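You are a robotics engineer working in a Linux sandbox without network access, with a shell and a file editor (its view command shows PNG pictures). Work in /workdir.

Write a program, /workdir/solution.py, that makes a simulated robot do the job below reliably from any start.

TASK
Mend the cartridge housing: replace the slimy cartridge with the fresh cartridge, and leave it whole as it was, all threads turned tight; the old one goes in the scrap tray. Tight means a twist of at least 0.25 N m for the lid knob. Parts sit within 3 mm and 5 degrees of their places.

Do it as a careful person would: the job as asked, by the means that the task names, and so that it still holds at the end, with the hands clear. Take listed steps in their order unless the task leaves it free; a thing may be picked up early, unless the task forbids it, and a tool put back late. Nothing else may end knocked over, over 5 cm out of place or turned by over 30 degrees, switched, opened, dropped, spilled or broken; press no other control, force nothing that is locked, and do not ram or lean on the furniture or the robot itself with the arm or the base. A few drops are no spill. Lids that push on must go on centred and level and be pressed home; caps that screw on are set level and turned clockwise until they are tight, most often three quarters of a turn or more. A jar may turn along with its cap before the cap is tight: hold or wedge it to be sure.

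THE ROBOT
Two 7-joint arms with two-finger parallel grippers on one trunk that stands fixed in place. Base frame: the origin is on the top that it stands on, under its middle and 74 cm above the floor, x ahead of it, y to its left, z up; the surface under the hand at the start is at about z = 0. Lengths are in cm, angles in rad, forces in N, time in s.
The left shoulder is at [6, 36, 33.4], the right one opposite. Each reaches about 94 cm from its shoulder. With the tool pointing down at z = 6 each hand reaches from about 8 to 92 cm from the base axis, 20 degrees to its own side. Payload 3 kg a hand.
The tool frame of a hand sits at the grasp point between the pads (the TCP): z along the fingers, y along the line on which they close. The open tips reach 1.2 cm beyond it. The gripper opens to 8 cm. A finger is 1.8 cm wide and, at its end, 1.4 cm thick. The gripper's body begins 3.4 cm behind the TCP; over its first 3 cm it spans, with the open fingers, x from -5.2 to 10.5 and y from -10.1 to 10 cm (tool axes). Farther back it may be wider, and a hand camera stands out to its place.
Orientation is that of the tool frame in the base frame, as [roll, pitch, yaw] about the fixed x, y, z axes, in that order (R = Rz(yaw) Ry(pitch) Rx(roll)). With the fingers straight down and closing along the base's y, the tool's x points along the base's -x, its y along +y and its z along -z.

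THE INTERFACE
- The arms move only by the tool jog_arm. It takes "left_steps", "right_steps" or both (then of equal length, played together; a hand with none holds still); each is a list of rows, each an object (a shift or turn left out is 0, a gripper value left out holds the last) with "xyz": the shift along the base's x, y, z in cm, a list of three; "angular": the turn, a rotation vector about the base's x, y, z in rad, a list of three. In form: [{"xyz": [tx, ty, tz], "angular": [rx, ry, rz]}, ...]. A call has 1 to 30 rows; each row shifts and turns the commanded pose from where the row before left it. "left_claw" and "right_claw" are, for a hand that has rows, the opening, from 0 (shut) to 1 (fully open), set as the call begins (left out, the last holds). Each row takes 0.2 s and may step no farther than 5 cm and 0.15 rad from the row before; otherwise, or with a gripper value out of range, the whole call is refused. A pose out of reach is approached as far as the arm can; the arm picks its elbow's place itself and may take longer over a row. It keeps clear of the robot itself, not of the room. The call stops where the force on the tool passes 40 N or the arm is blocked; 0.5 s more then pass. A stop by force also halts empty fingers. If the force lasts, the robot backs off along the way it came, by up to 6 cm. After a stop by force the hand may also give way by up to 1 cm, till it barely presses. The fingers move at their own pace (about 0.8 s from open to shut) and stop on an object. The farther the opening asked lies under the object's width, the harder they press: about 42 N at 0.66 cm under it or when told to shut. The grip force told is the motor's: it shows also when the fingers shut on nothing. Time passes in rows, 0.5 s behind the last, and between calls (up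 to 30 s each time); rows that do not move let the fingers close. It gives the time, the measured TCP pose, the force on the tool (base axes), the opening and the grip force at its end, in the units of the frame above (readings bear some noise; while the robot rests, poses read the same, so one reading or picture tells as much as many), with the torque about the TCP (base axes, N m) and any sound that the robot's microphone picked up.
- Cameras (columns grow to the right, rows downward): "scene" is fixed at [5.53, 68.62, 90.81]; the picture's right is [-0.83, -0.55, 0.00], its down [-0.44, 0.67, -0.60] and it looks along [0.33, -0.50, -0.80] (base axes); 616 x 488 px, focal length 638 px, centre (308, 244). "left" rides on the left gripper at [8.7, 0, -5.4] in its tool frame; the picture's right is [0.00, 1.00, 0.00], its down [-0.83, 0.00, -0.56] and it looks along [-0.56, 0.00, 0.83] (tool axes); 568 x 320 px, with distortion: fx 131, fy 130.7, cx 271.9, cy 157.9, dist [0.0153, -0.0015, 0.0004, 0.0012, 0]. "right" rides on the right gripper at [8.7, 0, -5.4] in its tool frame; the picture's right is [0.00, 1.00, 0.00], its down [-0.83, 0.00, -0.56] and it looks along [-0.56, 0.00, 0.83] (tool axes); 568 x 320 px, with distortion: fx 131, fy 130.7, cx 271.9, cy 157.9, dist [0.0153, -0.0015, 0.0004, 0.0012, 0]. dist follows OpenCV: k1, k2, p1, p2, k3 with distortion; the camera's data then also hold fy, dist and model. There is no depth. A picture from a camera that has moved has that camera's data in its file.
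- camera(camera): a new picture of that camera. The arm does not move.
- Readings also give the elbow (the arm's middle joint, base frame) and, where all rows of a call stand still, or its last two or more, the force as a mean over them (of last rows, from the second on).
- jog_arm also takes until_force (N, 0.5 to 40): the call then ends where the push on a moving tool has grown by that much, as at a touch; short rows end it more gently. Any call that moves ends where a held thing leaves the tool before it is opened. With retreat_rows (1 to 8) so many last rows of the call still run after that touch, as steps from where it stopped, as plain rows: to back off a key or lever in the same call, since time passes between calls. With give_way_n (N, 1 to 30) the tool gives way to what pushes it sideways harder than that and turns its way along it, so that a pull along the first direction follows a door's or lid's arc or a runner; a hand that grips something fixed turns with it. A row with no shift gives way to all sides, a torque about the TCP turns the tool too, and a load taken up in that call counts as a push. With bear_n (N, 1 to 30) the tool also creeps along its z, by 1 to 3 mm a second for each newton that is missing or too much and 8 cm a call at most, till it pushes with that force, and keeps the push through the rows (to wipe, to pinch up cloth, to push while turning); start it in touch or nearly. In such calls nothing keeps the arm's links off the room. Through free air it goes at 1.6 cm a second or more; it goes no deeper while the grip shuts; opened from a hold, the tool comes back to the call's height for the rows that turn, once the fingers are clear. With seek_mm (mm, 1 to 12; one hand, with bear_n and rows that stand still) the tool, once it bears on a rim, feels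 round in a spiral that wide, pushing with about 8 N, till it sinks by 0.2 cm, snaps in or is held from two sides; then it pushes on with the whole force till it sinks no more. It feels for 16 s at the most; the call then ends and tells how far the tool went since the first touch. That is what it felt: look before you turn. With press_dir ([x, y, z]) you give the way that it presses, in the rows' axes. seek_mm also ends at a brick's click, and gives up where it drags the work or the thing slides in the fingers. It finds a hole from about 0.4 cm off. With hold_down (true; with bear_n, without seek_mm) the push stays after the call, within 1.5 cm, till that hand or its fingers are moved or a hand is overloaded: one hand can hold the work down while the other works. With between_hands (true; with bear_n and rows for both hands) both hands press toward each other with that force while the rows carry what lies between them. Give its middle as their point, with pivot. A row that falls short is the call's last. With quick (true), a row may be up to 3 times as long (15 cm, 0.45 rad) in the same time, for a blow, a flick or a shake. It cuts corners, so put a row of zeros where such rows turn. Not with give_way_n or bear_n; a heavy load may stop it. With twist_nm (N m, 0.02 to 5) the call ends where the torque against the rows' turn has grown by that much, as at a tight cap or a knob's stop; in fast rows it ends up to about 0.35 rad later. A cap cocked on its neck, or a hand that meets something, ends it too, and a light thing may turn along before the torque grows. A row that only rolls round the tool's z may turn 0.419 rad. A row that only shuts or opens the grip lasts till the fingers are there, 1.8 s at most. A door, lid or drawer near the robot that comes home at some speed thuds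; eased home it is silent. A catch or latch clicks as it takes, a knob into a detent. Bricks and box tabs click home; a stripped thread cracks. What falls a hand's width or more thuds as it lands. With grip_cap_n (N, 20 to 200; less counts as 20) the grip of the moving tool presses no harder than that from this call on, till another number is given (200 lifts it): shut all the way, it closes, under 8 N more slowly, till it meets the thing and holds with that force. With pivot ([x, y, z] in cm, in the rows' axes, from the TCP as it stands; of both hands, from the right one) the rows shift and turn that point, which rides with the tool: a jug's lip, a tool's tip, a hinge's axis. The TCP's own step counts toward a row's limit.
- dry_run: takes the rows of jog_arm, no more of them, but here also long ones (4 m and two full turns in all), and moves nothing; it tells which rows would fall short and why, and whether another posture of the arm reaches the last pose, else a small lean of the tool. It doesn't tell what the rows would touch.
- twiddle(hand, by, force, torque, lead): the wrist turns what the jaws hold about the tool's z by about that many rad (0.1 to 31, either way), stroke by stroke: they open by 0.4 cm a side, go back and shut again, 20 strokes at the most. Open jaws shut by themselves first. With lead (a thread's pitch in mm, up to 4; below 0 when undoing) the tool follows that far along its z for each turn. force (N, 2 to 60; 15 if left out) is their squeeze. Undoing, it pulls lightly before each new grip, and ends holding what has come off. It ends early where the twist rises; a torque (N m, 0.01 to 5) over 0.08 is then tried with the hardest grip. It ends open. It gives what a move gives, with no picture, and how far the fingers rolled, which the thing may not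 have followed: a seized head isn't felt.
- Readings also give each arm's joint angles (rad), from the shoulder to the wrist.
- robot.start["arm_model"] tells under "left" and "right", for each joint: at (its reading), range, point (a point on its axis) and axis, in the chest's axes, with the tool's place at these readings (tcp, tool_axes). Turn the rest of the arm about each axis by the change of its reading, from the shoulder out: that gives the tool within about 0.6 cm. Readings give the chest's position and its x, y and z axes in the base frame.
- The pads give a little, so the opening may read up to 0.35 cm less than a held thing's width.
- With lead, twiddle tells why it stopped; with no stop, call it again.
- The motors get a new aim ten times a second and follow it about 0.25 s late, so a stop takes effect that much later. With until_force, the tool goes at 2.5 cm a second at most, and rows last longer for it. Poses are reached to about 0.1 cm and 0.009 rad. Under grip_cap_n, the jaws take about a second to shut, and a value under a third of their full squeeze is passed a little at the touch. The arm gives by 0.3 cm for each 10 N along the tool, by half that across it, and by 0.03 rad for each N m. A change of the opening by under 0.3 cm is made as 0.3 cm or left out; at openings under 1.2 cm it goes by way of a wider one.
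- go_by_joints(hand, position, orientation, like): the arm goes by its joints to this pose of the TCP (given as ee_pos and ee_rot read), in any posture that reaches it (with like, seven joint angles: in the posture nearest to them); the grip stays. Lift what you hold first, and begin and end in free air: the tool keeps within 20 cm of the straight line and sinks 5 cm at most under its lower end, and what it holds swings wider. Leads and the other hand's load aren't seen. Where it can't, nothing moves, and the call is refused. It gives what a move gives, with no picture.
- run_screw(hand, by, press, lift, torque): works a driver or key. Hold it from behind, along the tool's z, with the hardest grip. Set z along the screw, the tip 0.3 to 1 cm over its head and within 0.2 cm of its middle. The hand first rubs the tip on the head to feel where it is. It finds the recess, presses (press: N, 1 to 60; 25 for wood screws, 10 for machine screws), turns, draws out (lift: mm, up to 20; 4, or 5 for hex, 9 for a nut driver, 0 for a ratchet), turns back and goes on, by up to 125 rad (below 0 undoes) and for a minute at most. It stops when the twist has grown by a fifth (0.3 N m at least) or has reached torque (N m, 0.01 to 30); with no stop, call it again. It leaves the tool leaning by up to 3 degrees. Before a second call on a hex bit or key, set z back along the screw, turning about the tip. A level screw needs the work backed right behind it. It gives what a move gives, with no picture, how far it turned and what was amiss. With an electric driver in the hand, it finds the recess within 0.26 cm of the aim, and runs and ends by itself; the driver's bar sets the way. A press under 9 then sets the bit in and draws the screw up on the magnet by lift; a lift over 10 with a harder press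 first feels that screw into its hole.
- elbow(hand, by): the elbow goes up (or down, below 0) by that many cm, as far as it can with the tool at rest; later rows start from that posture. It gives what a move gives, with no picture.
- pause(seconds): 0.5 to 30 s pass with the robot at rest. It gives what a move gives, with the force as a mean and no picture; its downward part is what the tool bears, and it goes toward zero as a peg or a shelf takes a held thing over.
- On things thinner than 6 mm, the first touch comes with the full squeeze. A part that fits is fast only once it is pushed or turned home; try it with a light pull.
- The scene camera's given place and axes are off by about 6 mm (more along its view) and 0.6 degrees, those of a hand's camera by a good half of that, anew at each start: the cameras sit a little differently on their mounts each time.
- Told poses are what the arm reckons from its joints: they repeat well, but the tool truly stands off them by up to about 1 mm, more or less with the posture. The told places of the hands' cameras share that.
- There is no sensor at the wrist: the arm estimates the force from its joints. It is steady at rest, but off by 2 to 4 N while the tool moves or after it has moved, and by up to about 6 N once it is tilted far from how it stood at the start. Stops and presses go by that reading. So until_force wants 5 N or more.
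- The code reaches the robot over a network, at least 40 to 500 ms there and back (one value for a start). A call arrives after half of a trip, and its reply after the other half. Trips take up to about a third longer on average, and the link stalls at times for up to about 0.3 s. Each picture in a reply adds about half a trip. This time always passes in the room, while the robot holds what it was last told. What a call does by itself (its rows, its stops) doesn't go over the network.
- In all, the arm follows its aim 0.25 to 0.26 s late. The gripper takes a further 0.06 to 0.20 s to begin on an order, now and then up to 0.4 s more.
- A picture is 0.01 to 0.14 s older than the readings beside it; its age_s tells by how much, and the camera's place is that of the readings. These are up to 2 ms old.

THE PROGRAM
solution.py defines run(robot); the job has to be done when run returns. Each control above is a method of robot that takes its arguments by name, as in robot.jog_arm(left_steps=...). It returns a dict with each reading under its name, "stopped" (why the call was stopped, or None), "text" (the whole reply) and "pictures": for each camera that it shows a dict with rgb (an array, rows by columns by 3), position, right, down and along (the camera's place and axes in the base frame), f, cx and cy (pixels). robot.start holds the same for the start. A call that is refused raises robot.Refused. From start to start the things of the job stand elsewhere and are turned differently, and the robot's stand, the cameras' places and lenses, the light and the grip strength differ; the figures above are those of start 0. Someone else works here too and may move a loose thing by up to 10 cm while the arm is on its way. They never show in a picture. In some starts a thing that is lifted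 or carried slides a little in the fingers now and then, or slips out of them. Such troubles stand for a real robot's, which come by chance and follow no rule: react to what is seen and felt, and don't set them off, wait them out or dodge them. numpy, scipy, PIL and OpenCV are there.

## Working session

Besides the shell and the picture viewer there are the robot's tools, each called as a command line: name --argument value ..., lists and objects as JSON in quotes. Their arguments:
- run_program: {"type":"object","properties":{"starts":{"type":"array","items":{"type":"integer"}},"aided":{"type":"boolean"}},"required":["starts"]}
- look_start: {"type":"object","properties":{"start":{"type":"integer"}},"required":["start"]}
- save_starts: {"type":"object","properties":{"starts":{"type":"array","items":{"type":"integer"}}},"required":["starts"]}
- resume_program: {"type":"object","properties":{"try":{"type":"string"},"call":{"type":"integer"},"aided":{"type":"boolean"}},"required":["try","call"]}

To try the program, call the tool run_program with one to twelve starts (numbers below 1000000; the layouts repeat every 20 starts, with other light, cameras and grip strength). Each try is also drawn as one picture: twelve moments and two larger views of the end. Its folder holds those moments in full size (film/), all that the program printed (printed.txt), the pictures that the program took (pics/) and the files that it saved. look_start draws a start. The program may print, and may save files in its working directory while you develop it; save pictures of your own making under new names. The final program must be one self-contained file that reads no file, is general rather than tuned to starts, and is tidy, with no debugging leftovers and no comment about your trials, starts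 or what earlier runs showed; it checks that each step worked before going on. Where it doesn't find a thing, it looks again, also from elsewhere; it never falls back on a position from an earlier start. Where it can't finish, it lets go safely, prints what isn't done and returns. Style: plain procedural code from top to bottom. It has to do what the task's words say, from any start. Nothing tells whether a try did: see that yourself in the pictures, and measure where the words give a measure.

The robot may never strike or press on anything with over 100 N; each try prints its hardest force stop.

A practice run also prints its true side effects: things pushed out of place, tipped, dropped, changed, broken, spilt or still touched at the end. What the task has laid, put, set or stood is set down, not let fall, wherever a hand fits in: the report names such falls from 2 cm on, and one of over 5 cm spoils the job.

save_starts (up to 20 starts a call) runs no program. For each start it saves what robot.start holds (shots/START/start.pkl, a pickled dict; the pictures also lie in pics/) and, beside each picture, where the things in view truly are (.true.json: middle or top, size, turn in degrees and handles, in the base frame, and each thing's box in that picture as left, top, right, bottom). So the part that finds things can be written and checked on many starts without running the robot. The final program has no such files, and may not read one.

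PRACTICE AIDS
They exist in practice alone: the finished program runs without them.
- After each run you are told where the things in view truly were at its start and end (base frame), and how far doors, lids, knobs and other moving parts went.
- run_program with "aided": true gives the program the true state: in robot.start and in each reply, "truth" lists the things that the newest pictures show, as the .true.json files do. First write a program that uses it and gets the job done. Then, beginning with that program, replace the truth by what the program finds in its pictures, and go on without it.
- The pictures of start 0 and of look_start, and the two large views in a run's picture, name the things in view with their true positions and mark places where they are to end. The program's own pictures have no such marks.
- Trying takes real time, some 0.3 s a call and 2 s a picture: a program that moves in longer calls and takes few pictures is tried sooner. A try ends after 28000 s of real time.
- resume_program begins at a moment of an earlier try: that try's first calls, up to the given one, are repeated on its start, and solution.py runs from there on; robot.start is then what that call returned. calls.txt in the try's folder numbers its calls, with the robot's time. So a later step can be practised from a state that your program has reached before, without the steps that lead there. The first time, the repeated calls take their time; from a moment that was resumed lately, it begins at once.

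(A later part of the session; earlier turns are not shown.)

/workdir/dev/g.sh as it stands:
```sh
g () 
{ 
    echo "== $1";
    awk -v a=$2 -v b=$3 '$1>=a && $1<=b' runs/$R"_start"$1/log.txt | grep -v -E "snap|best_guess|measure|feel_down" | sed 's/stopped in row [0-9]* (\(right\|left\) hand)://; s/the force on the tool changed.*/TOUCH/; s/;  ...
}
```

```bash
cd /workdir; sed -n 1,480p dev/main.py
```

```text
"""Swap the cartridge of the housing.

Knob and lid are set aside, the slimy cartridge goes into the tray and the fresh one
into the tank, then the lid is seated and the knob turned tight. Lengths are in cm.
A hand's pose is (place, yaw, lean): the hand leans back towards the heading of its yaw.
"""
import cv2
import numpy as np
from scipy.optimize import differential_evolution
from scipy.spatial.transform import Rotation

SHOULDER = {'left': np.array([6.0, 36.0]), 'right': np.array([6.0, -36.0])}
PARK = {'left': np.array([28.0, 62.0, 45.0]), 'right': np.array([28.0, -62.0, 45.0])}
MIDDLE_YAW = {'left': -0.8, 'right': 0.8}  # middle of the wrist's range, from the arm's bearing
MIRROR = {'left': 1, 'right': -1}  # the sense in which the last joint turns the hand
CAMERA_IN_TOOL = np.array([8.7, 0.0, -5.4])
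SHOULDER_HEIGHT, UPPER_ARM, LOWER_ARM = 33.4, 32.7, 39.3
LEAN = 0.715  # the camera looks down, and the palm clears the tank's rod
SWING = (-0.6, 0.92)  # the leans at which a hand can set a part on the table
FAR_LIMIT = 72.0  # the hands stay in front of the wall
ROD_TOP = 19.7
TRAY_FLOOR = 0.4
THREAD = 0.5  # the knob's travel on its rod
TRIES = 10  # for each part that is to be moved
UP = np.array([0.0, 0.0, 1.0])
STILL = {'xyz': [0.0, 0.0, 0.0]}

# Heights count from a part's foot. seat: the foot's height in the housing. face: the height of the
# coloured top, a ring on it and one around it. grip: the height of the fingers on it. squeeze: the
# grip that it bears, in N. leans: those of a hand on the upright part. shape: the profile, as radii
# and heights. pleats: the stretch of the profile that lacks the part's colour.
CARTRIDGE = dict(radius=4.8, height=12.5, seat=2.0, face=(10.5, 2.6, 4.4, 5.3, 6.5),
                 grip=12.15, squeeze=20, leans=(LEAN,), pleats=1,
                 shape=((4.75, 0), (4.75, 0.7), (4.75, 9.8), (4.75, 10.5), (2.15, 10.5), (2.15, 12.5)))
PARTS = {
    'knob': dict(radius=2.6, height=2.8, seat=18.5, face=(2.5, 0.0, 2.1, 3.0, 4.5),
                 grip=2.0, squeeze=200, leans=(0.0, 0.4, 0.8, -0.45),
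                 shape=((1.4, 0), (1.4, 1.2), (2.3, 1.2), (2.3, 2.7))),
    'lid': dict(radius=6.8, height=5.8, seat=12.7, face=(2.0, 3.2, 6.4, 6.8, 9.2),
                grip=5.25, squeeze=200, leans=(0.0, 0.45),
                shape=((5.5, 0), (5.5, 0.8), (6.8, 0.8), (6.8, 1.35), (5.8, 1.35), (2.15, 3.6), (2.15, 5.8))),
    'old cartridge': CARTRIDGE,
    'fresh cartridge': CARTRIDGE,
    'tank': dict(radius=7.2, height=13.5, seat=0.0, face=(13.5, 5.0, 6.7, 7.5, 9.0)),
    'tray': dict(radius=10.5, height=3.0, seat=0.0, face=(3.0, 6.0, 7.8, 11.0, 13.0)),
}
# Ranges of (red - green) / sum, (green - blue) / sum and brightness, all against the bare table.
COLOURS = {
    'knob': ((0.15, -0.06, 0.2), (1.0, 0.06, 2.0)),
    'lid': ((-0.03, -0.04, 0.0), (0.03, 0.03, 0.64)),
    'old cartridge': ((-0.15, -0.05, 0.3), (-0.02, 0.07, 1.3)),
    'fresh cartridge': ((-0.3, -0.4, 0.3), (-0.035, -0.075, 2.0)),
    'tank': ((0.005, 0.022, 0.2), (0.06, 0.125, 1.5)),
    'tray': ((0.035, 0.115, 0.4), (0.15, 0.4, 2.0)),
    'table': ((-0.02, -0.02, 0.62), (0.016, 0.018, 1.35)),
}
# The round edges by which a part is measured: radius, height, and the mix of red, green and blue
# that falls most from inside the edge to outside.
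EDGES = {
    'knob': [(2.36, 2.8, (1, -1, 0))],
    'lid': [(2.08, 5.8, (1, 1, 1)), (6.75, 1.35, (-1, -1, -1))],
    'old cartridge': [(4.76, 10.5, (-1, 1.15, 0)), (4.75, 10.5, (-1, 1, 1))],
    'fresh cartridge': [(4.76, 10.5, (-1, 0, 1))],
    'tank': [(6.87, 13.5, (1, 0, -1)), (6.03, 13.5, (1, 1, 1))],
}

CELL = 0.25
GRID = np.stack(np.meshgrid(np.arange(0.0, 76.0, CELL), np.arange(-66.0, 66.0, CELL), indexing='ij'), -1)
TURN = np.arange(72) * np.pi / 36
HAND = np.array(
    [(x, y, z) for x, wide, z in ((-0.9, 5, 1.2), (0.9, 5, 1.2), (0, 7, -2)) for y in (-wide, wide)]
    + [(x, y, z) for x, z in ((-3, -4.3), (3, -4.3), (-4, -7), (4, -7)) for y in (-10, -6, -2, 2, 6, 10)]
    + [(x, y, z) for x, z in ((-5.2, -4.5), (-5.2, -8), (6.5, -4.5), (10, -5.4), (10.5, -8)) for y in (-3, 3)]
    + [(6.5 * np.cos(a), 6.5 * np.sin(a), z) for a in TURN[::9] for z in (-12, -17, -22, -28)])
FOREARM = np.array([(x, y, -5.5) for x in (0, -10, -20) for y in (-8, 0, 8)])  # its underside, from the wrist

readings = {}  # the robot's newest readings
where = {}  # the place of each thing's foot
mounted = []  # the parts in the housing, from the bottom up
lobe = {}  # the heading of one of the knob's six lobes
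turned = {}  # how far the hands have turned each part while they carried it
camera_shift = {}  # each hand camera's error, in its tool frame
room = {}  # the table's clutter
barred = []  # poses that a hand did not get to


class Stuck(Exception):
    pass


# Geometry

def at(xy, z):
    return np.array([xy[0], xy[1], z], float)


def apart(a, b):
    return np.linalg.norm(np.asarray(a)[..., :2] - np.asarray(b)[..., :2], axis=-1)


def heading(yaw):
    return np.array([np.cos(yaw), np.sin(yaw), 0.0])


def axis(toward, tilt):
    return heading(toward) * np.sin(tilt) + UP * np.cos(tilt)


def other(hand):
    return 'left' if hand == 'right' else 'right'


def bearing(hand, place):
    return np.arctan2(place[1] - SHOULDER[hand][1], place[0] - SHOULDER[hand][0])


def attitude(yaw, lean):
    return Rotation.from_euler('ZY', [yaw, lean + np.pi])


def plane(z):
    return np.dstack([GRID, np.full(GRID.shape[:2], z)])


def circles(middle, radii):
    return middle + np.multiply.outer(radii, np.stack([np.cos(TURN), np.sin(TURN), 0 * TURN], -1))


def off_line(points, a, b):
    """The level distance of points from the stretch between a and b."""
    span = b[..., :2] - a[:2]
    share = np.clip(((points[..., :2] - a[:2]) * span).sum(-1) / (apart(a, b) ** 2 + 1e-9), 0, 1)
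    return apart(points, a[:2] + share[..., None] * span)


def obstacles(but=None):
    """Everything on the table as upright cylinders: rows of x, y, radius, top."""
    rows = [(*foot[:2], PARTS[kind]['radius'], foot[2] + PARTS[kind]['height'])
            for kind, foot in where.items() if kind != but]
    if 'tank' in where:
        rows += [(*where['tank'][:2], 0.6, ROD_TOP), (*where['tank'][:2], 11.5, 6.0)]
    if 'clutter' not in room:
        return np.array([(35.0, 0.0, 100.0, 30.0)])
    tops = room['clutter'][::8, ::8]
    return np.vstack([rows, np.column_stack([GRID[::8, ::8][tops > 0], np.ones((tops > 0).sum()), tops[tops > 0]])])


def tallest(a, b, reach, but=None):
    """The top of the tallest thing within reach of the stretch between a and b."""
    things = obstacles(but)
    return things[off_line(things, a, b) < things[:, 2] + reach, 3].max(initial=0.0)


def arm(hand, target):
    """The elbow at its highest, the wrist and the forearm's attitude for a pose of the hand."""
    shoulder, back = at(SHOULDER[hand], SHOULDER_HEIGHT), attitude(*target[1:]).apply(-UP)
    wrist = flange = target[0] + 20.7 * back
    for _ in range(3):
        reach, way = np.linalg.norm(wrist - shoulder), bearing(hand, wrist)
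        rise = np.arcsin((wrist - shoulder)[2] / reach)
        rise += np.arccos(np.clip((UPPER_ARM ** 2 + reach ** 2 - LOWER_ARM ** 2) / (2 * UPPER_ARM * reach), -1, 1))
        elbow = shoulder + UPPER_ARM * (heading(way) * np.cos(rise) + UP * np.sin(rise))
        forearm = Rotation.from_euler('ZY', [way, np.arctan2((elbow - wrist)[2], apart(elbow, wrist)) + 0.21])
        across = np.cross(back, np.cross(back, forearm.apply([1, 0, 0])))
        wrist = flange + 8.8 * across / np.linalg.norm(across)
    return elbow, wrist, forearm


def strain(hand, target):
    """Grows as the hand comes in line with the forearm, or its roll nears the end of its range."""
    place, yaw, lean = target
    bend = -arm(hand, target)[2].apply(UP) @ attitude(yaw, lean).apply(UP)
    return 25 * max(0.6 - bend, 0) + max(abs(yaw - bearing(hand, place) - MIDDLE_YAW[hand]) - 1.5, 0)


def crowding(hand, target, but):
    """How badly the arm at this pose crowds the things on the table, the other arm's base and the wall."""
    _, wrist, forearm = arm(hand, target)
    points = np.vstack([target[0] + attitude(*target[1:]).apply(HAND), wrist + forearm.apply(FOREARM)])
    if points[:, 2].min() < 0.2:
        return np.inf
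    things = np.vstack([obstacles(but), (*SHOULDER[other(hand)], 12.0, 50.0)])
    gaps = np.dstack([apart(points[:, None], things) - things[:, 2], points[:, None, 2] - things[:, 3]])
    gap = (np.linalg.norm(np.maximum(gaps, 0), axis=2) + 2 * np.minimum(gaps.max(2), 0)).min(1)
    return (np.maximum(3.0 - gap, 0) ** 2).sum() / 4 + 10 * np.maximum(points[:, 0] - FAR_LIMIT, 0).sum()


def awkwardness(hand, places):
    """Grows where places on the table lie far from a hand's shoulder or behind the housing."""
    reach = apart(places, SHOULDER[hand]) + 0.01
    wrist = places[..., :2] + (SHOULDER[hand] - places[..., :2]) * (10 / reach)[..., None]
    return 0.2 * reach + 2 * np.maximum(reach - 68, 0) + 2 * np.maximum(18 - apart(wrist, where['tank']), 0)


def on_housing(foot):
    return apart(foot, where['tank']) < 3.0


def hand_for(place):
    return 'right' if on_housing(place) else min(SHOULDER, key=lambda hand: awkwardness(hand, place))


# Moving

def pose(hand):
    place = np.array(readings[hand + '_ee_pos'], float)
    axes = Rotation.from_euler('xyz', readings[hand + '_ee_rot']).as_matrix()
    yaw = np.arctan2(-axes[0, 1], axes[1, 1])
    lean = np.arctan2(-axes[:, 2] @ heading(yaw), -axes[2, 2])
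    wound = bearing(hand, place) + MIRROR[hand] * readings[hand + '_joint angles'][6]
    return place, yaw + 2 * np.pi * np.round((wound - yaw) / (2 * np.pi)), lean


def rows_through(hand, way, step, turn):
    """Rows that lead from the hand's pose through the poses of a way, with a halt at each."""
    place, yaw, lean = pose(hand)
    before = Rotation.from_euler('xyz', readings[hand + '_ee_rot'])
    rows = []
    for to_place, to_yaw, to_lean in way:
        count = int(max(np.linalg.norm(to_place - place) / step, np.hypot(to_yaw - yaw, to_lean - lean) / turn)) + 1
        for share in np.arange(1, count + 1) / count:
            after = attitude(yaw + share * (to_yaw - yaw), lean + share * (to_lean - lean))
            rows.append({'xyz': ((to_place - place) / count).tolist(),
                         'angular': (after * before.inv()).as_rotvec().tolist()})
            before = after
        rows.append(STILL)
        place, yaw, lean = to_place, to_yaw, to_lean
    return rows


def move(robot, hand, way, step=3.5, **options):
    """Go through the poses of a way. True if the hand got to the last."""
    rows = rows_through(hand, way, step, 0.11) + [STILL]
    for first in range(0, len(rows), 30):
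        readings.update(robot.jog_arm(**{hand + '_steps': rows[first:first + 30]}, **options))
        if readings['stopped']:
            return False
    if readings[hand + '_elbow'][2] < arm(hand, pose(hand))[0][2] - 3.0:
        readings.update(robot.elbow(hand=hand, by=30))
    place, yaw, lean = pose(hand)
    return np.linalg.norm(place - way[-1][0]) < 0.8 and np.hypot(yaw - way[-1][1], lean - way[-1][2]) < 0.06


def in_reach(robot, hand, way):
    rows = [row for row in rows_through(hand, way, 30.0, 0.6) if row is not STILL]
    return 'every row is in reach' in robot.dry_run(**{hand + '_steps': rows})['text']


def feel_down(robot, hand, target, step=1.0):
    """Sink to a pose, stopping at a touch. True if nothing was in the way."""
    for _ in range(4):
        before = pose(hand)[0][2]
        if move(robot, hand, [target], step, until_force=8):
            return True
        if before - pose(hand)[0][2] < 0.3 or 'left the tool' in (readings['stopped'] or ''):
            break
    return False


def jaws(robot, hand, opening):
    readings.update(robot.jog_arm(**{hand + '_steps': [STILL] * 6, hand + '_claw': opening / 8.0}))


def holds(hand):
    return 2.0 < readings[hand + '_finger_gap'] < 5.4 and readings[hand + '_grip_force'] > 5


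def raised(target, z):
    return at(target[0], max(target[0][2], z)), target[1], target[2]


def way_over(start, target):
    """The way of an empty hand up, across and to above the target."""
    z = max(tallest(start[0], target[0], 13.0) + 3.0, 17.0)
    return [raised(start, z), raised(target, z)]


def yaws(hand, place, first=0.0, step=np.pi / 12):
    """The yaws first + n * step that the wrist allows at a place."""
    every = first + step * np.arange(-60, 61)
    return every[np.abs(every - bearing(hand, place) - MIDDLE_YAW[hand]) < 2.6]


def best_way(robot, hand, targets, way_to, but, liked_yaw, drawback=lambda yaw, lean: 0.0):
    """The way to that of the targets which leaves most room and is in reach, or None."""
    def cost(target):
        place, yaw, lean = target
        failures = sum(np.linalg.norm(place - bad[0]) < 2.0 and np.hypot(yaw - bad[1], lean - bad[2]) < 0.4
                       for bad in barred)
        return (crowding(hand, target, but) + strain(hand, target) + drawback(yaw, lean) + 20 * failures
                + 0.5 * abs(yaw - liked_yaw) + 2 * abs(lean) + 0.2 * place[2])

    costs = np.array([cost(target) for target in targets])
    for index in np.argsort(costs)[:60]:
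        way = way_to(targets[index])
        if costs[index] < np.inf and in_reach(robot, hand, way):
            return way
    return None


def park(robot, hand):
    if np.linalg.norm(pose(hand)[0] - PARK[hand]) < 2.0:
        return
    target = (PARK[hand], 0.0, 0.0)
    if not move(robot, hand, way_over(pose(hand), target), **{hand + '_claw': 1.0}):
        move(robot, hand, [raised(pose(hand), 40.0)])
        readings.update(robot.go_by_joints(hand=hand, position=PARK[hand].tolist(), orientation=[np.pi, 0.0, np.pi],
                                           like=robot.start[hand + '_joint angles']))
    if np.linalg.norm(pose(hand)[0] - PARK[hand]) > 5.0:
        raise Stuck('the %s hand cannot get out of the way' % hand)


def go(robot, hand, targets, liked_yaw=None):
    """Take the empty hand to the best of some poses, the other hand parked."""
    park(robot, other(hand))
    for _ in range(3):
        start = pose(hand)
        way = best_way(robot, hand, targets, lambda target: way_over(start, target) + [target], None,
                       start[1] if liked_yaw is None else liked_yaw)
        if way and move(robot, hand, way[:-1], **{hand + '_claw': 1.0}):
            if way[-1][0][2] < pose(hand)[0][2] - 0.3:
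                feel_down(robot, hand, way[-1])
            return
        park(robot, hand)
    raise Stuck('a place to look from is out of reach')


# Reading pictures

def project(picture, points):
    rays = points - picture['position']
    depth = np.maximum(rays @ picture['along'], 1e-3)
    x, y = rays @ picture['right'] / depth, rays @ picture['down'] / depth
    k1, k2, p1, p2, k3 = picture['dist']
    r2 = np.minimum(x * x + y * y, 9.0)
    gain = 1 + r2 * (k1 + r2 * (k2 + r2 * k3))
    u = picture['f'] * (x * gain + 2 * p1 * x * y + p2 * (r2 + 2 * x * x)) + picture['cx']
    v = picture['fy'] * (y * gain + p1 * (r2 + 2 * y * y) + 2 * p2 * x * y) + picture['cy']
    return u.astype(np.float32), v.astype(np.float32)


def sample(picture, image, points):
    """The values of an image, laid over the picture, at points in the room."""
    return cv2.remap(image.astype(np.float32), *project(picture, points), cv2.INTER_LINEAR, borderValue=0)


def snap(robot, hand):
    """A picture from a hand, with its colours measured against the table's."""
    picture = dict(robot.camera(camera=hand)['pictures'][hand])
    tool = Rotation.from_euler('xyz', readings[hand + '_ee_rot'])
    picture['position'] = picture['position'] + tool.apply(camera_shift.get(hand, np.zeros(3)))
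    rgb = picture['rgb'].astype(np.float32)
    v, u = np.indices(rgb.shape[:2]) - np.array([picture['cy'], picture['cx']])[:, None, None]
    picture['open'] = (v < 22) | ((v < 85) & (np.abs(u) < 40))  # not behind the gripper
    table = plane(0.0)[40:240:4, 84:444:4]
    colours = sample(picture, rgb, table)[sample(picture, picture['open'], table) > 0.99] + 0.1
    brightness = colours.mean(1, keepdims=True)
    rgb /= np.median(colours / brightness, axis=0) * np.median(brightness)
    red, green, blue = cv2.split(cv2.GaussianBlur(rgb, (0, 0), 1.0))
    total = red + green + blue + 0.05
    picture['rgb'] = rgb
    picture['hue'] = np.dstack([(red - green) / total, (green - blue) / total, total / 3])
    return picture


def coloured(picture, kind):
    low, high = COLOURS[kind]
    return ((picture['hue'] > low) & (picture['hue'] < high)).all(-1) & picture['open']


def disc(outer, inner=0.0):
    steps = np.arange(-int(outer / CELL), int(outer / CELL) + 1) * CELL
    radius = np.hypot(*np.meshgrid(steps, steps))
    return ((radius >= inner) & (radius <= outer)).astype(np.uint8)


def ring_mean(values, inner, outer):
    ring = disc(outer, inner).astype(np.float32)
    return cv2.filter2D(values, -1, ring / ring.sum(), borderType=cv2.BORDER_CONSTANT)


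def likeness(picture, kind, foot_z):
    """For each cell of the table, how much the picture looks like that thing being there."""
    height, *rings = PARTS[kind]['face']
    colour = sample(picture, coloured(picture, kind), plane(foot_z + height))
    standing = ring_mean(colour, *rings[:2]) - ring_mean(colour, *rings[2:])
    if PARTS[kind] is not CARTRIDGE or foot_z > 0:
        return standing
    # On its side, a cartridge shows little more of its colour than the rims of its ends.
    ends = ring_mean(sample(picture, coloured(picture, kind), plane(CARTRIDGE['radius'])), 0.0, 7.0)
    return np.maximum(standing, 0.45 * np.tanh(14 * ring_mean(ends, 0.0, 4.0)))


def sighting(pictures, kind, foot_z, allowed=True):
    """The score and the place of the best match of a thing among the allowed cells."""
    score = np.mean([likeness(picture, kind, foot_z) for picture in pictures], axis=0) * allowed
    best = np.unravel_index(np.argmax(score), score.shape)
    return score[best], at(GRID[best], foot_z)


def outline(picture, foot, radius, height, mix):
    """Fit a part's round edge, seen from above: the misfit, the part's foot and a lobe's heading."""
    middle = foot + [0, 0, height]
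    radii = radius + np.arange(-0.7, 0.71, 0.04)
    terms = np.stack([1 + 0 * TURN, np.cos(TURN), np.sin(TURN), np.cos(6 * TURN), np.sin(6 * TURN)], 1)
    image = cv2.GaussianBlur(picture['rgb'] @ np.array(mix, np.float32), (0, 0), 0.1 * radius)
    for _ in range(5):
        values = cv2.GaussianBlur(sample(picture, image, circles(middle, radii)), (0, 0), 0.7, sigmaY=1.5)
        fall = np.maximum(values[:-1] - values[1:], 0)
        steep = (fall / (fall.max(0) + 1e-9)) ** 4 + 1e-9
        edge = (radii[1:] - 0.02) @ steep / steep.sum(0)
        trust = np.ones(len(TURN))
        for _ in range(6):
            fit = np.linalg.lstsq(terms * trust[:, None], edge * trust, rcond=None)[0]
            miss = edge - terms @ fit
            trust = 1 / np.hypot(1, miss / 0.05)
        middle = middle + [fit[1], fit[2], 0]
    middle = picture['position'] + (middle - picture['position']) * radius / fit[0]
    return np.percentile(np.abs(miss), 66), middle - [0, 0, height], np.arctan2(fit[4], fit[3]) / 6


def resting(kind, place, up):
    """The foot of a part with this axis whose middle is over a place on a surface."""
    foot = place - up * PARTS[kind]['height'] / 2
    foot[2] = place[2] + max(radius * np.hypot(*up[:2]) - height * up[2] for radius, height in PARTS[kind]['shape'])
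    return foot


def silhouette(picture, kind, foot, up):
    """The pixels in which a picture would show a part's colour."""
    radii, heights = np.transpose(PARTS[kind]['shape'])
    turn = Rotation.from_euler('ZY', [np.arctan2(up[1], up[0]), np.arccos(up[2])]).as_matrix()
    upright = circles(np.outer(heights, UP)[:, None], radii)[:, ::3]
    rings = (np.stack(project(picture, foot + upright @ turn.T), -1) * 16).astype(np.int32)
    eye = (picture['position'] - foot) @ up
    mask = np.zeros(picture['open'].shape, np.uint8)
    for index in np.argsort(-np.maximum(heights[:-1] - eye, eye - heights[1:])):
        cv2.fillConvexPoly(mask, cv2.convexHull(np.vstack(rings[index:index + 2])),
                           int(index != PARTS[kind].get('pleats')), shift=4)
    return mask


def lie_of(pictures, kind, place):
    """Match a part near a place to some pictures: its foot, its axis and the share that matches."""
    masks = [coloured(picture, kind).astype(np.uint8) for picture in pictures]
    seen = [picture['open'].astype(np.uint8) for picture in pictures]

    def lie(guess):
        up = axis(*guess[3:])
        return resting(kind, place + guess[:3], up), up

    def counts(guess):
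        drawn = [silhouette(picture, kind, *lie(guess)) for picture in pictures]
        return [sum(cv2.countNonZero(a & b) for a, b in zip(drawn, layers)) for layers in (masks, seen)]

    def mismatch(guess):
        hits, area = counts(guess)
        return area - 2 * hits

    near = [(-PARTS[kind]['radius'], PARTS[kind]['radius'])] * 2 + [(0.0, 1.2)]
    fits = [differential_evolution(mismatch, near + [(toward - 1.0, toward + 1.0), tilts], strategy='randtobest1bin',
                                   maxiter=50, popsize=7, recombination=0.9, tol=0, seed=0, polish=False)
            for toward in TURN[::18] for tilts in ((0.0, 1.3), (1.3, 2.0), (2.0, np.pi))]
    guess = min(fits, key=lambda fit: fit.fun).x
    hits, area = counts(guess)
    return (*lie(guess), hits / max(area, 1))


def tray_outline(picture, foot):
    """The foot of the square tray near a place, or None."""
    yellow = (sample(picture, coloured(picture, 'tray'), plane(3.0)) > 0.5) & (apart(GRID, foot) < 12.5)
    if not yellow.any():
        return None
    middle, sides, _ = cv2.minAreaRect(GRID[yellow].astype(np.float32))
    return (at(middle, 0.0), 0.0) if 12.5 < min(sides) and max(sides) < 17.5 else None


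# Finding things

def view_from(robot, hand, xy, heights, lean=LEAN, liked_yaw=None, side=None, used=()):
```

```bash
cd /workdir; sed -n 480,935p dev/main.py
```

```text
def view_from(robot, hand, xy, heights, lean=LEAN, liked_yaw=None, side=None, used=()):
    """A picture from above a point, or from off to one side, at a yaw not used yet and as low as there is room."""
    targets = [(at(xy, z) + (0.0 if side is None else 11.0 * heading(yaw + side))
                - attitude(yaw, lean).apply(CAMERA_IN_TOOL), yaw, lean)
               for z in heights for yaw in yaws(hand, xy) if all(abs(yaw - old) > 0.65 for old in used)]
    go(robot, hand, targets, liked_yaw)
    return snap(robot, hand)


def look_at(robot, hand, kind, **wishes):
    low = 36.0 if kind == 'tray' or apart(where[kind], where['tank']) < 8 else PARTS[kind]['height'] + 17.0
    return view_from(robot, hand, where[kind], (low, low + 10.0), **wishes)


def overview(robot, again=False):
    """Two pictures of the whole table; when looking again, from other places."""
    places = ((32.0, -34.0), (30.0, 4.0)) if again else ((42.0, -24.0), (40.0, 8.0))
    return [view_from(robot, 'right', xy, (54.0,), 0.35, 0.0) for xy in places]


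def survey(robot):
    """Find the housing by its knob, the fresh cartridge and the tray, and map the other clutter."""
    pictures = []
    for again in (False, True):
        pictures += overview(robot, again)
        seen = {kind: sighting(pictures, kind, z)
                for kind, z in (('knob', PARTS['knob']['seat']), ('fresh cartridge', 0.0), ('tray', 0.0))}
        if min(score for score, _ in seen.values()) > 0.55:
            break
    for kind, (score, foot) in seen.items():
        if score < 0.2:
            raise Stuck('the %s is not to be seen' % kind)
        where[kind] = foot
    mounted.extend(['old cartridge', 'lid', 'knob'])
    note_housing(where['knob'])
    busy = np.min([clutter_in(picture) for picture in pictures], axis=0)
    # What is neither table nor a known thing counts as a heap with steep sides.
    busy = cv2.dilate(busy, disc(2.0))
    room['clutter'] = np.minimum(4.5 * CELL * cv2.distanceTransform(busy, cv2.DIST_L2, 5), 27.0)


def clutter_in(picture):
    """The cells where a picture shows neither bare table nor a known thing; small gaps are closed."""
    odd = sample(picture, picture['open'] & ~coloured(picture, 'table'), plane(0.0)) > 0.5
    eye = picture['position']
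    for kind, radius, top in (('tank', 13.0, 6.0), ('tank', 8.0, 21.0), ('fresh cartridge', 6.0, 12.5),
                              ('tray', 11.0, 3.0)):
        for scale in eye[2] / (eye[2] - np.linspace(0.0, top, 6)):
            odd &= apart(GRID, eye + (where[kind] - eye) * scale) > radius * scale
    odd = cv2.morphologyEx(cv2.medianBlur(odd.astype(np.uint8), 7), cv2.MORPH_CLOSE, disc(7.0))
    return odd | (sample(picture, picture['open'], plane(0.0)) < 0.5)


def note_housing(xy):
    where['tank'] = at(xy, 0.0)
    for kind in mounted:
        where[kind] = at(xy, PARTS[kind]['seat'])


def best_guess(pictures, kind, reach):
    """The score and the place of the best match within reach of where a thing was."""
    near = apart(GRID, where[kind]) < reach
    if kind in mounted or kind == 'tank':
        return sighting(pictures, kind, PARTS[kind]['seat'], near)
    from_tank = apart(GRID, where['tank'])
    guesses = [sighting(pictures, kind, 0.0, near & (from_tank > 8.0) & (room['clutter'] < 9.0))]
    if kind != 'tray':
        guesses.append(sighting(pictures, kind, PARTS[kind]['seat'], near & (from_tank < 3.0)))
    return max(guesses, key=lambda guess: guess[0])


def measure(picture, kind, foot):
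    """The foot of an upright thing near a place and a lobe's heading, by its clearest edge; or None."""
    if kind == 'tray':
        return tray_outline(picture, foot)
    misfit, foot, lobe_heading = min((outline(picture, foot, *edge) for edge in EDGES[kind]), key=lambda fit: fit[0])
    return (foot, lobe_heading) if misfit < 0.09 else None


def top_part():
    return mounted[-1] if mounted and mounted[-1] in ('knob', 'lid') else 'tank'


def calibrate(robot, hand):
    """Measure the error of a hand's camera: seen from three sides, the housing must stay put."""
    kind = top_part()
    for _ in range(3):
        terms, seen, used = [], [], []
        for turn in MIDDLE_YAW[hand] * np.array([0.6, -0.45, -1.5]):
            picture = look_at(robot, hand, kind, liked_yaw=bearing(hand, where['tank']) + turn, used=used)
            used.append(pose(hand)[1])
            score, foot = best_guess([picture], kind, 13.0)
            fit = measure(picture, kind, foot) if score > 0.3 else None
            if fit:
                note_housing(fit[0])
                tool = Rotation.from_euler('xyz', readings[hand + '_ee_rot']).as_matrix()
                terms.append(np.hstack([np.eye(3, 2), -tool]))
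                seen.append(fit[0] - [0, 0, PARTS[kind]['seat']])
        if len(seen) == 3:
            fit, miss = np.linalg.lstsq(np.vstack(terms), np.hstack(seen), rcond=None)[:2]
            if len(miss) and miss[0] < 0.2 ** 2:
                camera_shift[hand] = fit[2:]
                note_housing(fit[:2])
                return
        park(robot, hand)
    raise Stuck('the housing cannot be measured')


def search(robot, kind, again):
    score, foot = best_guess(overview(robot, again), kind, 200.0)
    if score > 0.15:
        where[kind] = foot


def find(robot, kind, hand=None):
    """Measure a thing from straight above, looking elsewhere if it has gone. True if it stands upright."""
    searches = misses = 0
    for _ in range(10):
        eye = hand or hand_for(where[kind])
        if eye not in camera_shift:
            calibrate(robot, eye)
        picture = look_at(robot, eye, kind)
        score, foot = best_guess([picture], kind, 25.0)
        if score < 0.3:
            if searches == 2:
                break
            search(robot, kind, searches > 0)
            searches += 1
            continue
        fit = measure(picture, kind, foot)
        if fit is None or (fit[0][2] < -0.7 and kind != 'tank'):
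            where[kind] = foot
            misses += 1
            if misses == 3:
                return False
            continue
        foot, lobe[kind] = fit
        play = 0.3 if kind == 'knob' else 0.45
        level = PARTS[kind]['seat'] if kind in mounted or on_housing(foot) else 0.0
        if -0.7 < foot[2] - level < play:
            foot[2] = level
        if kind != 'tray' and apart(foot, where['tray']) < 6.0 and foot[2] < 1.0:
            foot[2] = TRAY_FLOOR
        if kind in mounted or kind == 'tank':
            note_housing(foot)
        where[kind] = foot
        if apart(foot, picture['position']) < 1.5:
            return True
    raise Stuck('the %s is not to be found' % kind)


def study(robot, hand, kind):
    """Look at a fallen part from three sides. Notes its foot and tells its axis."""
    middle = bearing(hand, where[kind]) + MIDDLE_YAW[hand]
    pictures = [look_at(robot, hand, kind, liked_yaw=middle + side, side=side) for side in (-1.2, 0.0, 1.2)]
    foot, up, share = lie_of(pictures, kind, at(where[kind], 0.0))
    if share < 0.45:
        return None
    where[kind] = foot
    return up


def free_spot(hand, kind):
    """A bare place near a part where a hand can set it aside, if possible without carrying it over others."""
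    busy, overhang = room['clutter'] > 0, 0.0
    for name, foot in where.items():
        if name != kind:
            busy = busy | (apart(GRID, foot) < PARTS[name]['radius'] + (3.0 if name == 'tank' else 0.0))
        if name != kind and not on_housing(foot):
            overhang += np.maximum(PARTS[name]['radius'] + PARTS[kind]['radius'] - off_line(foot, where[kind], GRID), 0)
    if kind != 'fresh cartridge':
        busy = busy | (off_line(GRID, where['fresh cartridge'], where['tank']) < 3.0)
    free = CELL * cv2.distanceTransform((~busy).astype(np.uint8), cv2.DIST_L2, 5) - PARTS[kind]['radius']
    usable = (free > 2.0) & (GRID[..., 0] > 24) & (GRID[..., 0] < FAR_LIMIT - 16) & (np.abs(GRID[..., 1]) < 56)
    if not usable.any():
        raise Stuck('there is no room to set the %s aside' % kind)
    cost = (apart(GRID, where[kind]) + 4 * np.maximum(6.0 - free, 0) + 2 * awkwardness(hand, GRID) + 2 * overhang
            + 3 * np.maximum(22.0 - apart(GRID, where['tank']), 0)
            + 6 * np.maximum(38.0 - apart(GRID, SHOULDER[hand]), 0))
    return at(GRID[usable][np.argmin(cost[usable])], 0.0)


# Handling things

def grip_pose(kind, foot, up, yaw, lean, aside=0.14):
    """The hand's pose on a part. A leaning hand keeps a little aside, for the tank's rod."""
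    place = foot + up * PARTS[kind]['grip'] + heading(yaw) * aside * lean
    return at(place, max(place[2], 1.8)), yaw, lean


def slant(up, yaw, lean):
    """How far a part's axis leans towards one finger of a hand, and how much more than the hand it leans back."""
    x, y, z = attitude(yaw, lean).inv().apply(up)
    return abs(np.arcsin(y)), np.arctan2(-x, -z)


def tilt_left(up, yaw, lean):
    """The least tilt with which a hand can set down a part that it takes so."""
    across, skew = slant(up, yaw, lean)
    return np.arccos(np.cos(across) * np.cos(skew + np.clip(-skew, *SWING)))


def grips(hand, kind, up):
    """The yaws and leans at which a hand can take a part with this axis."""
    foot = where[kind]
    if up[2] > 0.99:
        choice = yaws(hand, foot, lobe[kind] + np.pi / 6, np.pi / 3) if kind == 'knob' else yaws(hand, foot)
        return [(yaw, lean) for yaw in choice for lean in PARTS[kind]['leans'][:1 if on_housing(foot) else None]]
    every = [(yaw, lean) for yaw in yaws(hand, foot, np.arctan2(up[1], up[0])) for lean in np.arange(-0.75, 1.1, 0.15)]
    return [grip for grip in every if kind == 'knob' or (np.abs(slant(up, *grip)) < (0.3, 1.3)).all()]


def reach_for(robot, hand, targets, kind, up, opening):
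    """Lower the open hand to the best of some poses on a part. True if it got there."""
    park(robot, other(hand))
    start = pose(hand)
    way = best_way(robot, hand, targets,
                   lambda target: way_over(start, target) + [target, raised(target, target[0][2] + 22.0)],
                   kind, bearing(hand, where['tank']) if kind in ('knob', 'lid') else start[1],
                   lambda yaw, lean: 30 * tilt_left(up, yaw, lean))
    if way is None:
        park(robot, hand)
        return False
    if move(robot, hand, way[:2], grip_cap_n=PARTS[kind]['squeeze'], **{hand + '_claw': opening / 8.0}):
        feel_down(robot, hand, way[2])
        if np.linalg.norm(pose(hand)[0] - way[2][0]) < 0.5:
            return True
    barred.append(way[2])
    return False


def surround(robot, hand, kind, up=UP):
    """Put the open fingers round a part that has just been measured. True if they got there."""
    foot = where[kind]
    targets = [grip_pose(kind, foot, up, yaw, lean, 0.7) for yaw, lean in grips(hand, kind, up)]
    if not reach_for(robot, hand, targets, kind, up, 6.4 if on_housing(foot) and 'cartridge' in kind else 7.2):
        return False
    move(robot, hand, [grip_pose(kind, foot, up, *pose(hand)[1:])])
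    return True


def turn_knob(robot, hand, sense, **options):
    """Turn the knob up (-1) or down (1) its rod till it stops. Tells why it did."""
    for _ in range(9):
        place, yaw, _ = pose(hand)
        move(robot, hand, [(at(place, PARTS['knob']['seat'] + PARTS['knob']['grip'] + 0.2), yaw, 0.0)])
        readings.update(robot.twiddle(hand=hand, by=7 * sense, force=20, lead=1.25 * sense, **options))
        if readings['stopped'] and (sense > 0 or 'come off' in readings['stopped']):
            return readings['stopped']
    return ''


def pick(robot, hand, kind, up):
    """Grip a part that has just been measured; the knob is undone from its rod. True if it is held."""
    if surround(robot, hand, kind, up):
        if kind != 'knob' or not on_housing(where[kind]) or turn_knob(robot, hand, -1):
            jaws(robot, hand, 0.0)
            if holds(hand):
                return True
    let_go(robot, hand)
    return False


def let_go(robot, hand):
    if readings[hand + '_finger_gap'] < 6.0:
        jaws(robot, hand, 6.4)
    place, yaw, lean = pose(hand)
    move(robot, hand, [(place + heading(yaw) * 0.7 * lean + [0, 0, 5.0], yaw, lean)], 2.0)


def carry_way(kind, start, target):
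    """The way of a held part up, across and down to the target."""
    part = PARTS[kind]
    sweep = part['radius'] + 2.0 + part['grip'] * min(abs(target[2] - start[2]), 1.0)
    z = max(tallest(start[0], target[0], sweep, kind) + part['grip'] + 1.8,
            tallest(start[0], target[0], 13.0, kind) + 2.0, start[0][2] + 2.0)
    return [raised(start, z), raised(target, z), target]


def lower(robot, hand, target):
    """Lower a held part till it rests. Tells how far above the target that is."""
    place, yaw, lean = target
    if feel_down(robot, hand, (place + [0, 0, 2.0], yaw, lean)) and holds(hand):
        feel_down(robot, hand, (place - [0, 0, 1.0], yaw, lean), 0.25)
    return pose(hand)[0][2] - place[2]


def set_down(robot, hand, kind, goal, skew):
    """Take a held part, which leans by skew more than the hand, to a goal. True if it rests there."""
    start = pose(hand)
    lean = np.clip(-skew, *SWING)
    axes = {yaw: axis(yaw, lean + skew) for yaw in yaws(hand, goal, start[1])}
    targets = [grip_pose(kind, resting(kind, goal, up), up, yaw, lean) for yaw, up in axes.items()]
    as_found = start[1] - turned.setdefault(kind, 0.0)
    way = best_way(robot, hand, targets, lambda target: carry_way(kind, start, target), kind, start[1],
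                   lambda yaw, lean: 6 * abs(yaw - as_found) if kind == 'lid' and on_housing(goal) else 0.0)
    carried = way and move(robot, hand, way[:-1], 3.0)
    turned[kind] += pose(hand)[1] - start[1]
    if not carried or not holds(hand):
        return False
    high = lower(robot, hand, way[-1])
    if not on_housing(goal):
        return holds(hand) and high < 1.8
    if 0.35 < high < 2.5 and holds(hand):
        readings.update(robot.jog_arm(**{hand + '_steps': [STILL] * 3}, bear_n=10, seek_mm=4, press_dir=[0, 0, -1]))
        high = pose(hand)[0][2] - way[-1][0][2]
    return holds(hand) and -0.6 < high < (0.45 if kind == 'knob' else 1.3)


def deliver(robot, hand, kind, goal, up):
    """Leave a held part at a goal, or else in a free place. True if it was left at the goal."""
    skew = slant(up, *pose(hand)[1:])[1]
    for attempt in range(4):
        spot = free_spot(hand, kind) if attempt else goal
        done = set_down(robot, hand, kind, spot, skew)
        if done or not holds(hand):
            where[kind] = spot.copy() if done else at(pose(hand)[0], 0.0)
            let_go(robot, hand)
            return done and not attempt
        if spot[2] == 0.0:
            room['clutter'][apart(GRID, spot) < PARTS[kind]['radius']] = 6.0
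    raise Stuck('the %s cannot be set down' % kind)


def shift(robot, hand, kind, goal):
    """Take a measured, upright part to a goal. True if it was left there."""
    if not pick(robot, hand, kind, UP):
        return False
    if kind in mounted:
        mounted.remove(kind)
    return deliver(robot, hand, kind, goal, UP)


def stand_up(robot, kind, up):
    """Stand a fallen part in a free place, with the nearer hand or else with the other."""
    near = hand_for(where[kind])
    for hand in (near, other(near)):
        if pick(robot, hand, kind, up):
            deliver(robot, hand, kind, free_spot(hand, kind), up)
            return


def scrapped(kind, up):
    middle = where[kind] + up * PARTS[kind]['height'] / 2
    return kind == 'old cartridge' and apart(middle, where['tray']) < 3.2 and middle[2] < 7.5


def find_upright(robot, kind, hand=None):
    """Measure a thing and tell its axis. A part that has fallen over is stood up, unless it is scrapped."""
    for attempt in range(8):
        if find(robot, kind, hand):
            return UP
        if 'shape' in PARTS[kind] and kind not in mounted:
            up = study(robot, hand_for(where[kind]), kind)
            if up is None:
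                search(robot, kind, attempt % 2)
            elif scrapped(kind, up):
                return up
            elif not (kind == 'lid' and up[2] < 0):
                stand_up(robot, kind, up)
    raise Stuck('the %s does not stand upright' % kind)


# The steps of the job

def set_aside(robot, kind):
    for _ in range(TRIES):
        find_upright(robot, kind)
        if where[kind][2] < 0.2 and apart(where[kind], where['tank']) > PARTS[kind]['radius'] + 9.0:
            return
        hand = hand_for(where[kind])
        shift(robot, hand, kind, free_spot(hand, kind))
    raise Stuck('the %s cannot be taken off' % kind)


def scrap(robot, kind):
    for _ in range(TRIES):
        find_upright(robot, 'tray')
        hand = hand_for(where['tray'] if on_housing(where[kind]) else where[kind])
        if scrapped(kind, find_upright(robot, kind, hand)):
            return
        if not shift(robot, hand, kind, where['tray'] + [0, 0, TRAY_FLOOR]):
            if scrapped(kind, find_upright(robot, kind)):
                return
    raise Stuck('the %s cannot be put into the tray' % kind)


def seat(robot, kind):
    """Put a part into its place in the housing; the knob comes to rest on the start of its thread."""
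    slack = THREAD if kind == 'knob' else 0.0
    for _ in range(TRIES):
        hand = hand_for(where[kind])
        find_upright(robot, top_part(), hand)
        goal = at(where['tank'], PARTS[kind]['seat'] + slack)
        find_upright(robot, kind)
        done = shift(robot, hand_for(where[kind]), kind, goal)
        find_upright(robot, kind, hand if done else None)
        if apart(where[kind], goal) < 0.25 + slack / 2 and abs(where[kind][2] - goal[2]) <= slack:
            return
        if kind != 'fresh cartridge' and on_housing(where[kind]):
            set_aside(robot, kind)
    raise Stuck('the %s does not go into its place' % kind)


def tighten(robot, hand, kind):
    """Run the knob down its rod. True if a further twist no longer moves it and it sits on the lid."""
    tight = False
    for _ in range(3):
        if not find(robot, kind, hand) or not on_housing(where[kind]):
            return False
        if tight:
            return where[kind][2] == PARTS[kind]['seat']
        if surround(robot, hand, kind) and turn_knob(robot, hand, 1, torque=0.5):
            readings.update(robot.twiddle(hand=hand, by=0.6, force=20, lead=1.25, torque=0.45))
            tight = 'torque asked for' in (readings['stopped'] or '') and readings['fingers rolled'] < 0.25
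        let_go(robot, hand)
    return False


def fit(robot, kind):
    for _ in range(3):
        seat(robot, kind)
        if kind != 'knob' or tighten(robot, 'right', kind):
            mounted.append(kind)
            return
        set_aside(robot, kind)
    raise Stuck('the %s does not turn tight' % kind)


def run(robot):
    for notes in (where, mounted, lobe, turned, camera_shift, room, barred):
        notes.clear()
    readings.update(robot.start)
    steps = [('take the knob off', set_aside, 'knob'), ('take the lid off', set_aside, 'lid'),
             ('scrap the old cartridge', scrap, 'old cartridge'), ('put the fresh cartridge in', fit, 'fresh cartridge'),
             ('put the lid on', fit, 'lid'), ('turn the knob tight', fit, 'knob')]
    try:
        survey(robot)
        while steps:
            _, action, kind = steps[0]
            action(robot, kind)
            steps.pop(0)
        print('Done: the fresh cartridge is in, the knob is tight and the old cartridge is in the tray.')
    except (Stuck, robot.Refused) as trouble:
        print('Stopped: %s. Not done: %s.' % (trouble, ', '.join(words for words, _, _ in steps)))
    for hand in ('left', 'right'):
        try:
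            if holds(hand):
                place, yaw, lean = pose(hand)
                feel_down(robot, hand, (at(place, 1.0), yaw, lean))
                let_go(robot, hand)
            park(robot, hand)
        except (Stuck, robot.Refused) as trouble:
            print('The %s hand is not parked: %s.' % (hand, trouble))
```

```bash
cd /workdir; . dev/g.sh; R=044; g 203 150 340; ls runs/044_start203 runs/044_start203/film
```

```text
== 203
 191.4    turn_knob  right -1 -> it has come off its thread and is still held at ([24.94, 4.92, 21.21],4.41,-0.01) j56 [0.056, 0.717] gap 4.38 F [-0.7, -2.4, -0.5] it has come off its thread and is still held 
 193.3   pick -> True at ([24.94, 4.92, 21.2],4.41,-0.01) j56 [0.056, 0.717] gap 4.35 F [-0.8, -2.4, -0.5]  
 193.3   > set_down  right knob [39.75, -11.25, 0.0] 0.01
 193.3    best_way  right  knob 4.41  -> (([24.94, 4.92, 23.5],4.41,-0.01),([39.75, -11.25, 23.5],3.10,-0.01),([39.75, -11.25, 2.0],3.10,-0.01)) 
 199.2  shift -> False 
 199.2  > find  knob None
 199.2   best_way  right  None 4.21 -> (([27.28, 2.3, 28.57],4.21,-0.00),([24.63, 3.86, 26.22],2.62,0.71),([24.63, 3.86, 26.22],2.62,0.71)) 
 204.5    ELBOW {'hand': 'right', 'by': 30} [-6.68, -27.6, 62.29] ([24.55, 3.97, 26.17],2.62,0.71)
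 205.8   best_way  right  None 2.62 -> (([24.57, 3.98, 26.2],2.62,0.71),([22.45, 6.45, 26.22],2.62,0.71),([22.45, 6.45, 26.22],2.62,0.71)) 
 208.1  find -> True where [25.02, 5.01, 19.02]
 208.1  free_spot right knob -> [39.75, -11.25, 0.0] 
 208.1  > shift  right knob [39.75, -11.25, 0.0]
 208.1   > pick  right knob [0.0, 0.0, 1.0]
 208.1    > surround  right knob [0.0, 0.0, 1.0]
 208.1     best_way  right  knob 1.14  -> (([22.45, 6.39, 26.19],2.62,0.71),([25.02, 5.01, 24.82],1.26,0.00),([25.02, 5.01, 21.02],1.26,0.00),([25.02, 5.01, 43.02],1.26,0.00)) 
 217.0    surround -> True at ([25.0, 5.07, 21.02],1.26,0.01) j56 [0.278, 0.738] gap 7.19 F [0.2, -1.8, 0.7]  
 266.9    turn_knob  right -1 -> it has come off its thread and is still held at ([25.14, 4.23, 21.33],2.71,-0.00) j56 [0.141, 0.707] gap 4.55 F [-1.6, -1.4, -0.3] it has come off its thread and is still held 
 268.8   pick -> True at ([25.14, 4.23, 21.32],2.71,-0.00) j56 [0.14, 0.707] gap 4.52 F [-1.6, -1.5, -0.3]  
 268.8   > set_down  right knob [39.75, -11.25, 0.0] 0.00
 268.8    best_way  right  knob 2.71  -> (([25.14, 4.23, 23.5],2.71,-0.00),([39.75, -11.25, 23.5],3.23,-0.00),([39.75, -11.25, 2.0],3.23,-0.00)) 
 283.8      move  right (([39.75, -11.25, 1.0],3.23,-0.00)) 0.25 -> False at ([39.82, -11.27, 1.73],3.23,0.00) j56 [-0.271, 0.141] gap 4.52 F [0.3, -2.3, 1.7]  TOUCH
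 285.0      move  right (([39.75, -11.25, 1.0],3.23,-0.00)) 0.25 -> False at ([39.83, -11.27, 1.73],3.23,0.00) j56 [-0.272, 0.141] gap 4.52 F [1.1, -1.7, 1.6]  TOUCH
 285.0    lower  right ([39.75, -11.25, 2.0],3.23,-0.00) -> -0.27 at ([39.83, -11.27, 1.73],3.23,0.00) j56 [-0.272, 0.141] gap 4.52 F [1.1, -1.7, 1.6]  TOUCH
 285.0   set_down -> True at ([39.83, -11.27, 1.73],3.23,0.00) j56 [-0.272, 0.141] gap 4.52 F [1.1, -1.7, 1.6]  TOUCH
 288.8  shift -> True 
 288.8  > find  knob None
 288.8   best_way  right  None 3.23 -> (([39.79, -11.31, 17.0],3.23,0.00),([42.37, -9.74, 17.0],0.52,0.71),([42.37, -9.74, 10.02],0.52,0.71)) 
 300.8  find -> True where [39.72, -11.23, 0.0]
 300.8 set_aside -> None 
 300.8 > set_aside  lid
 300.8  > find  lid None
 300.8   best_way  right  None 0.53 -> (([42.36, -9.7, 22.7],0.53,0.71),([27.65, 6.57, 26.22],0.52,0.71),([27.65, 6.57, 26.22],0.52,0.71)) 
 305.0  find -> True where [25.05, 4.37, 12.7]
 305.0  free_spot right lid -> [54.25, -7.0, 0.0] 
 305.0  > shift  right lid [54.25, -7.0, 0.0]
 305.0   > pick  right lid [0.0, 0.0, 1.0]
 305.0    > surround  right lid [0.0, 0.0, 1.0]
 305.0     best_way  right  lid 1.13  -> (([27.7, 6.53, 26.2],0.52,0.71),([25.05, 4.37, 22.7],1.05,0.00),([25.05, 4.37, 17.95],1.05,0.00),([25.05, 4.37, 39.95],1.05,0.00)) 
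 313.3    surround -> True at ([25.1, 4.42, 17.92],1.04,-0.00) j56 [0.042, 0.611] gap 7.19 F [-0.4, -2.7, 2.8]  
 315.6   pick -> True at ([25.12, 4.42, 17.93],1.04,-0.01) j56 [0.058, 0.606] gap 4.35 F [-0.7, -2.2, 1.8]  
 315.6   > set_down  right lid [54.25, -7.0, 0.0] 0.01
 315.6    best_way  right  lid 1.04  -> (([25.12, 4.42, 28.98],1.04,-0.01),([54.25, -7.0, 28.98],1.04,-0.01),([54.25, -7.0, 5.25],1.04,-0.01)) 
 333.2      move  right (([54.25, -7.0, 4.25],1.04,-0.01)) 0.25 -> False at ([54.28, -7.05, 5.22],1.05,-0.01) j56 [-0.215, 0.469] gap 4.35 F [0.6, -2.0, 2.3]  TOUCH
 334.4      move  right (([54.25, -7.0, 4.25],1.04,-0.01)) 0.25 -> False at ([54.24, -7.04, 5.26],1.05,-0.00) j56 [-0.222, 0.469] gap 4.35 F [0.5, -2.3, -0.1]  TOUCH
 334.4    lower  right ([54.25, -7.0, 5.25],1.04,-0.01) -> 0.01 at ([54.24, -7.04, 5.26],1.05,-0.00) j56 [-0.222, 0.469] gap 4.35 F [0.5, -2.3, -0.1]  TOUCH
 334.4   set_down -> True at ([54.24, -7.04, 5.26],1.05,-0.00) j56 [-0.222, 0.469] gap 4.35 F [0.5, -2.3, -0.1]  TOUCH
 338.4  shift -> True 
 338.4  > find  lid None
 338.4   best_way  right  None 1.05 -> (([54.24, -7.03, 17.0],1.05,-0.00),([55.76, -4.38, 23.02],1.05,0.71),([55.76, -4.38, 23.02],1.05,0.71)) 
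runs/044_start203:
calls.txt
film
film.png
log.txt
pics
pics.pkl
printed.txt
solution.py
state.pkl

runs/044_start203/film:
00_0s.png
01_18s.png
02_39s.png
03_157s.png
04_216s.png
05_296s.png
06_330s.png
07_388s.png
08_459s.png
09_539s.png
10_648s.png
11_779s.png
```

```bash
cd /workdir; awk '$1>=215 && $1<=270' runs/044_start203/log.txt | cut -c1-260; awk -F'[ \t]+' '{print}' runs/044_start203/calls.txt | sed -n 1,5p | cut -c1-200; grep -n twiddle runs/044_start203/calls.txt | cut -c1-250
```

```text
 215.7     feel_down  right ([25.02, 5.01, 21.02],1.26,0.00) -> True at ([25.01, 5.06, 21.02],1.26,0.01) j56 [0.278, 0.738] gap 7.19 F [0.3, -1.7, 0.6]  
 217.0    surround -> True at ([25.0, 5.07, 21.02],1.26,0.01) j56 [0.278, 0.738] gap 7.19 F [0.2, -1.8, 0.7]  
 266.9    turn_knob  right -1 -> it has come off its thread and is still held at ([25.14, 4.23, 21.33],2.71,-0.00) j56 [0.141, 0.707] gap 4.55 F [-1.6, -1.4, -0.3] it has come off its thread and is still held 
 268.8   pick -> True at ([25.14, 4.23, 21.32],2.71,-0.00) j56 [0.14, 0.707] gap 4.52 F [-1.6, -1.5, -0.3]  
 268.8   > set_down  right knob [39.75, -11.25, 0.0] 0.00
 268.8    best_way  right  knob 2.71  -> (([25.14, 4.23, 23.5],2.71,-0.00),([39.75, -11.25, 23.5],3.23,-0.00),([39.75, -11.25, 2.0],3.23,-0.00)) 
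1 3.6 s jog_arm
2 3.8 s dry_run
3 6.3 s jog_arm
4 6.5 s camera
5 6.8 s dry_run
26:26 77.9 s twiddle
28:28 119.0 s twiddle
30:30 156.6 s twiddle
32:32 191.4 s twiddle
50:50 266.9 s twiddle
220:220 648.1 s twiddle
222:222 681.8 s twiddle
224:224 714.7 s twiddle
226:226 754.1 s twiddle
227:227 767.9 s twiddle
```

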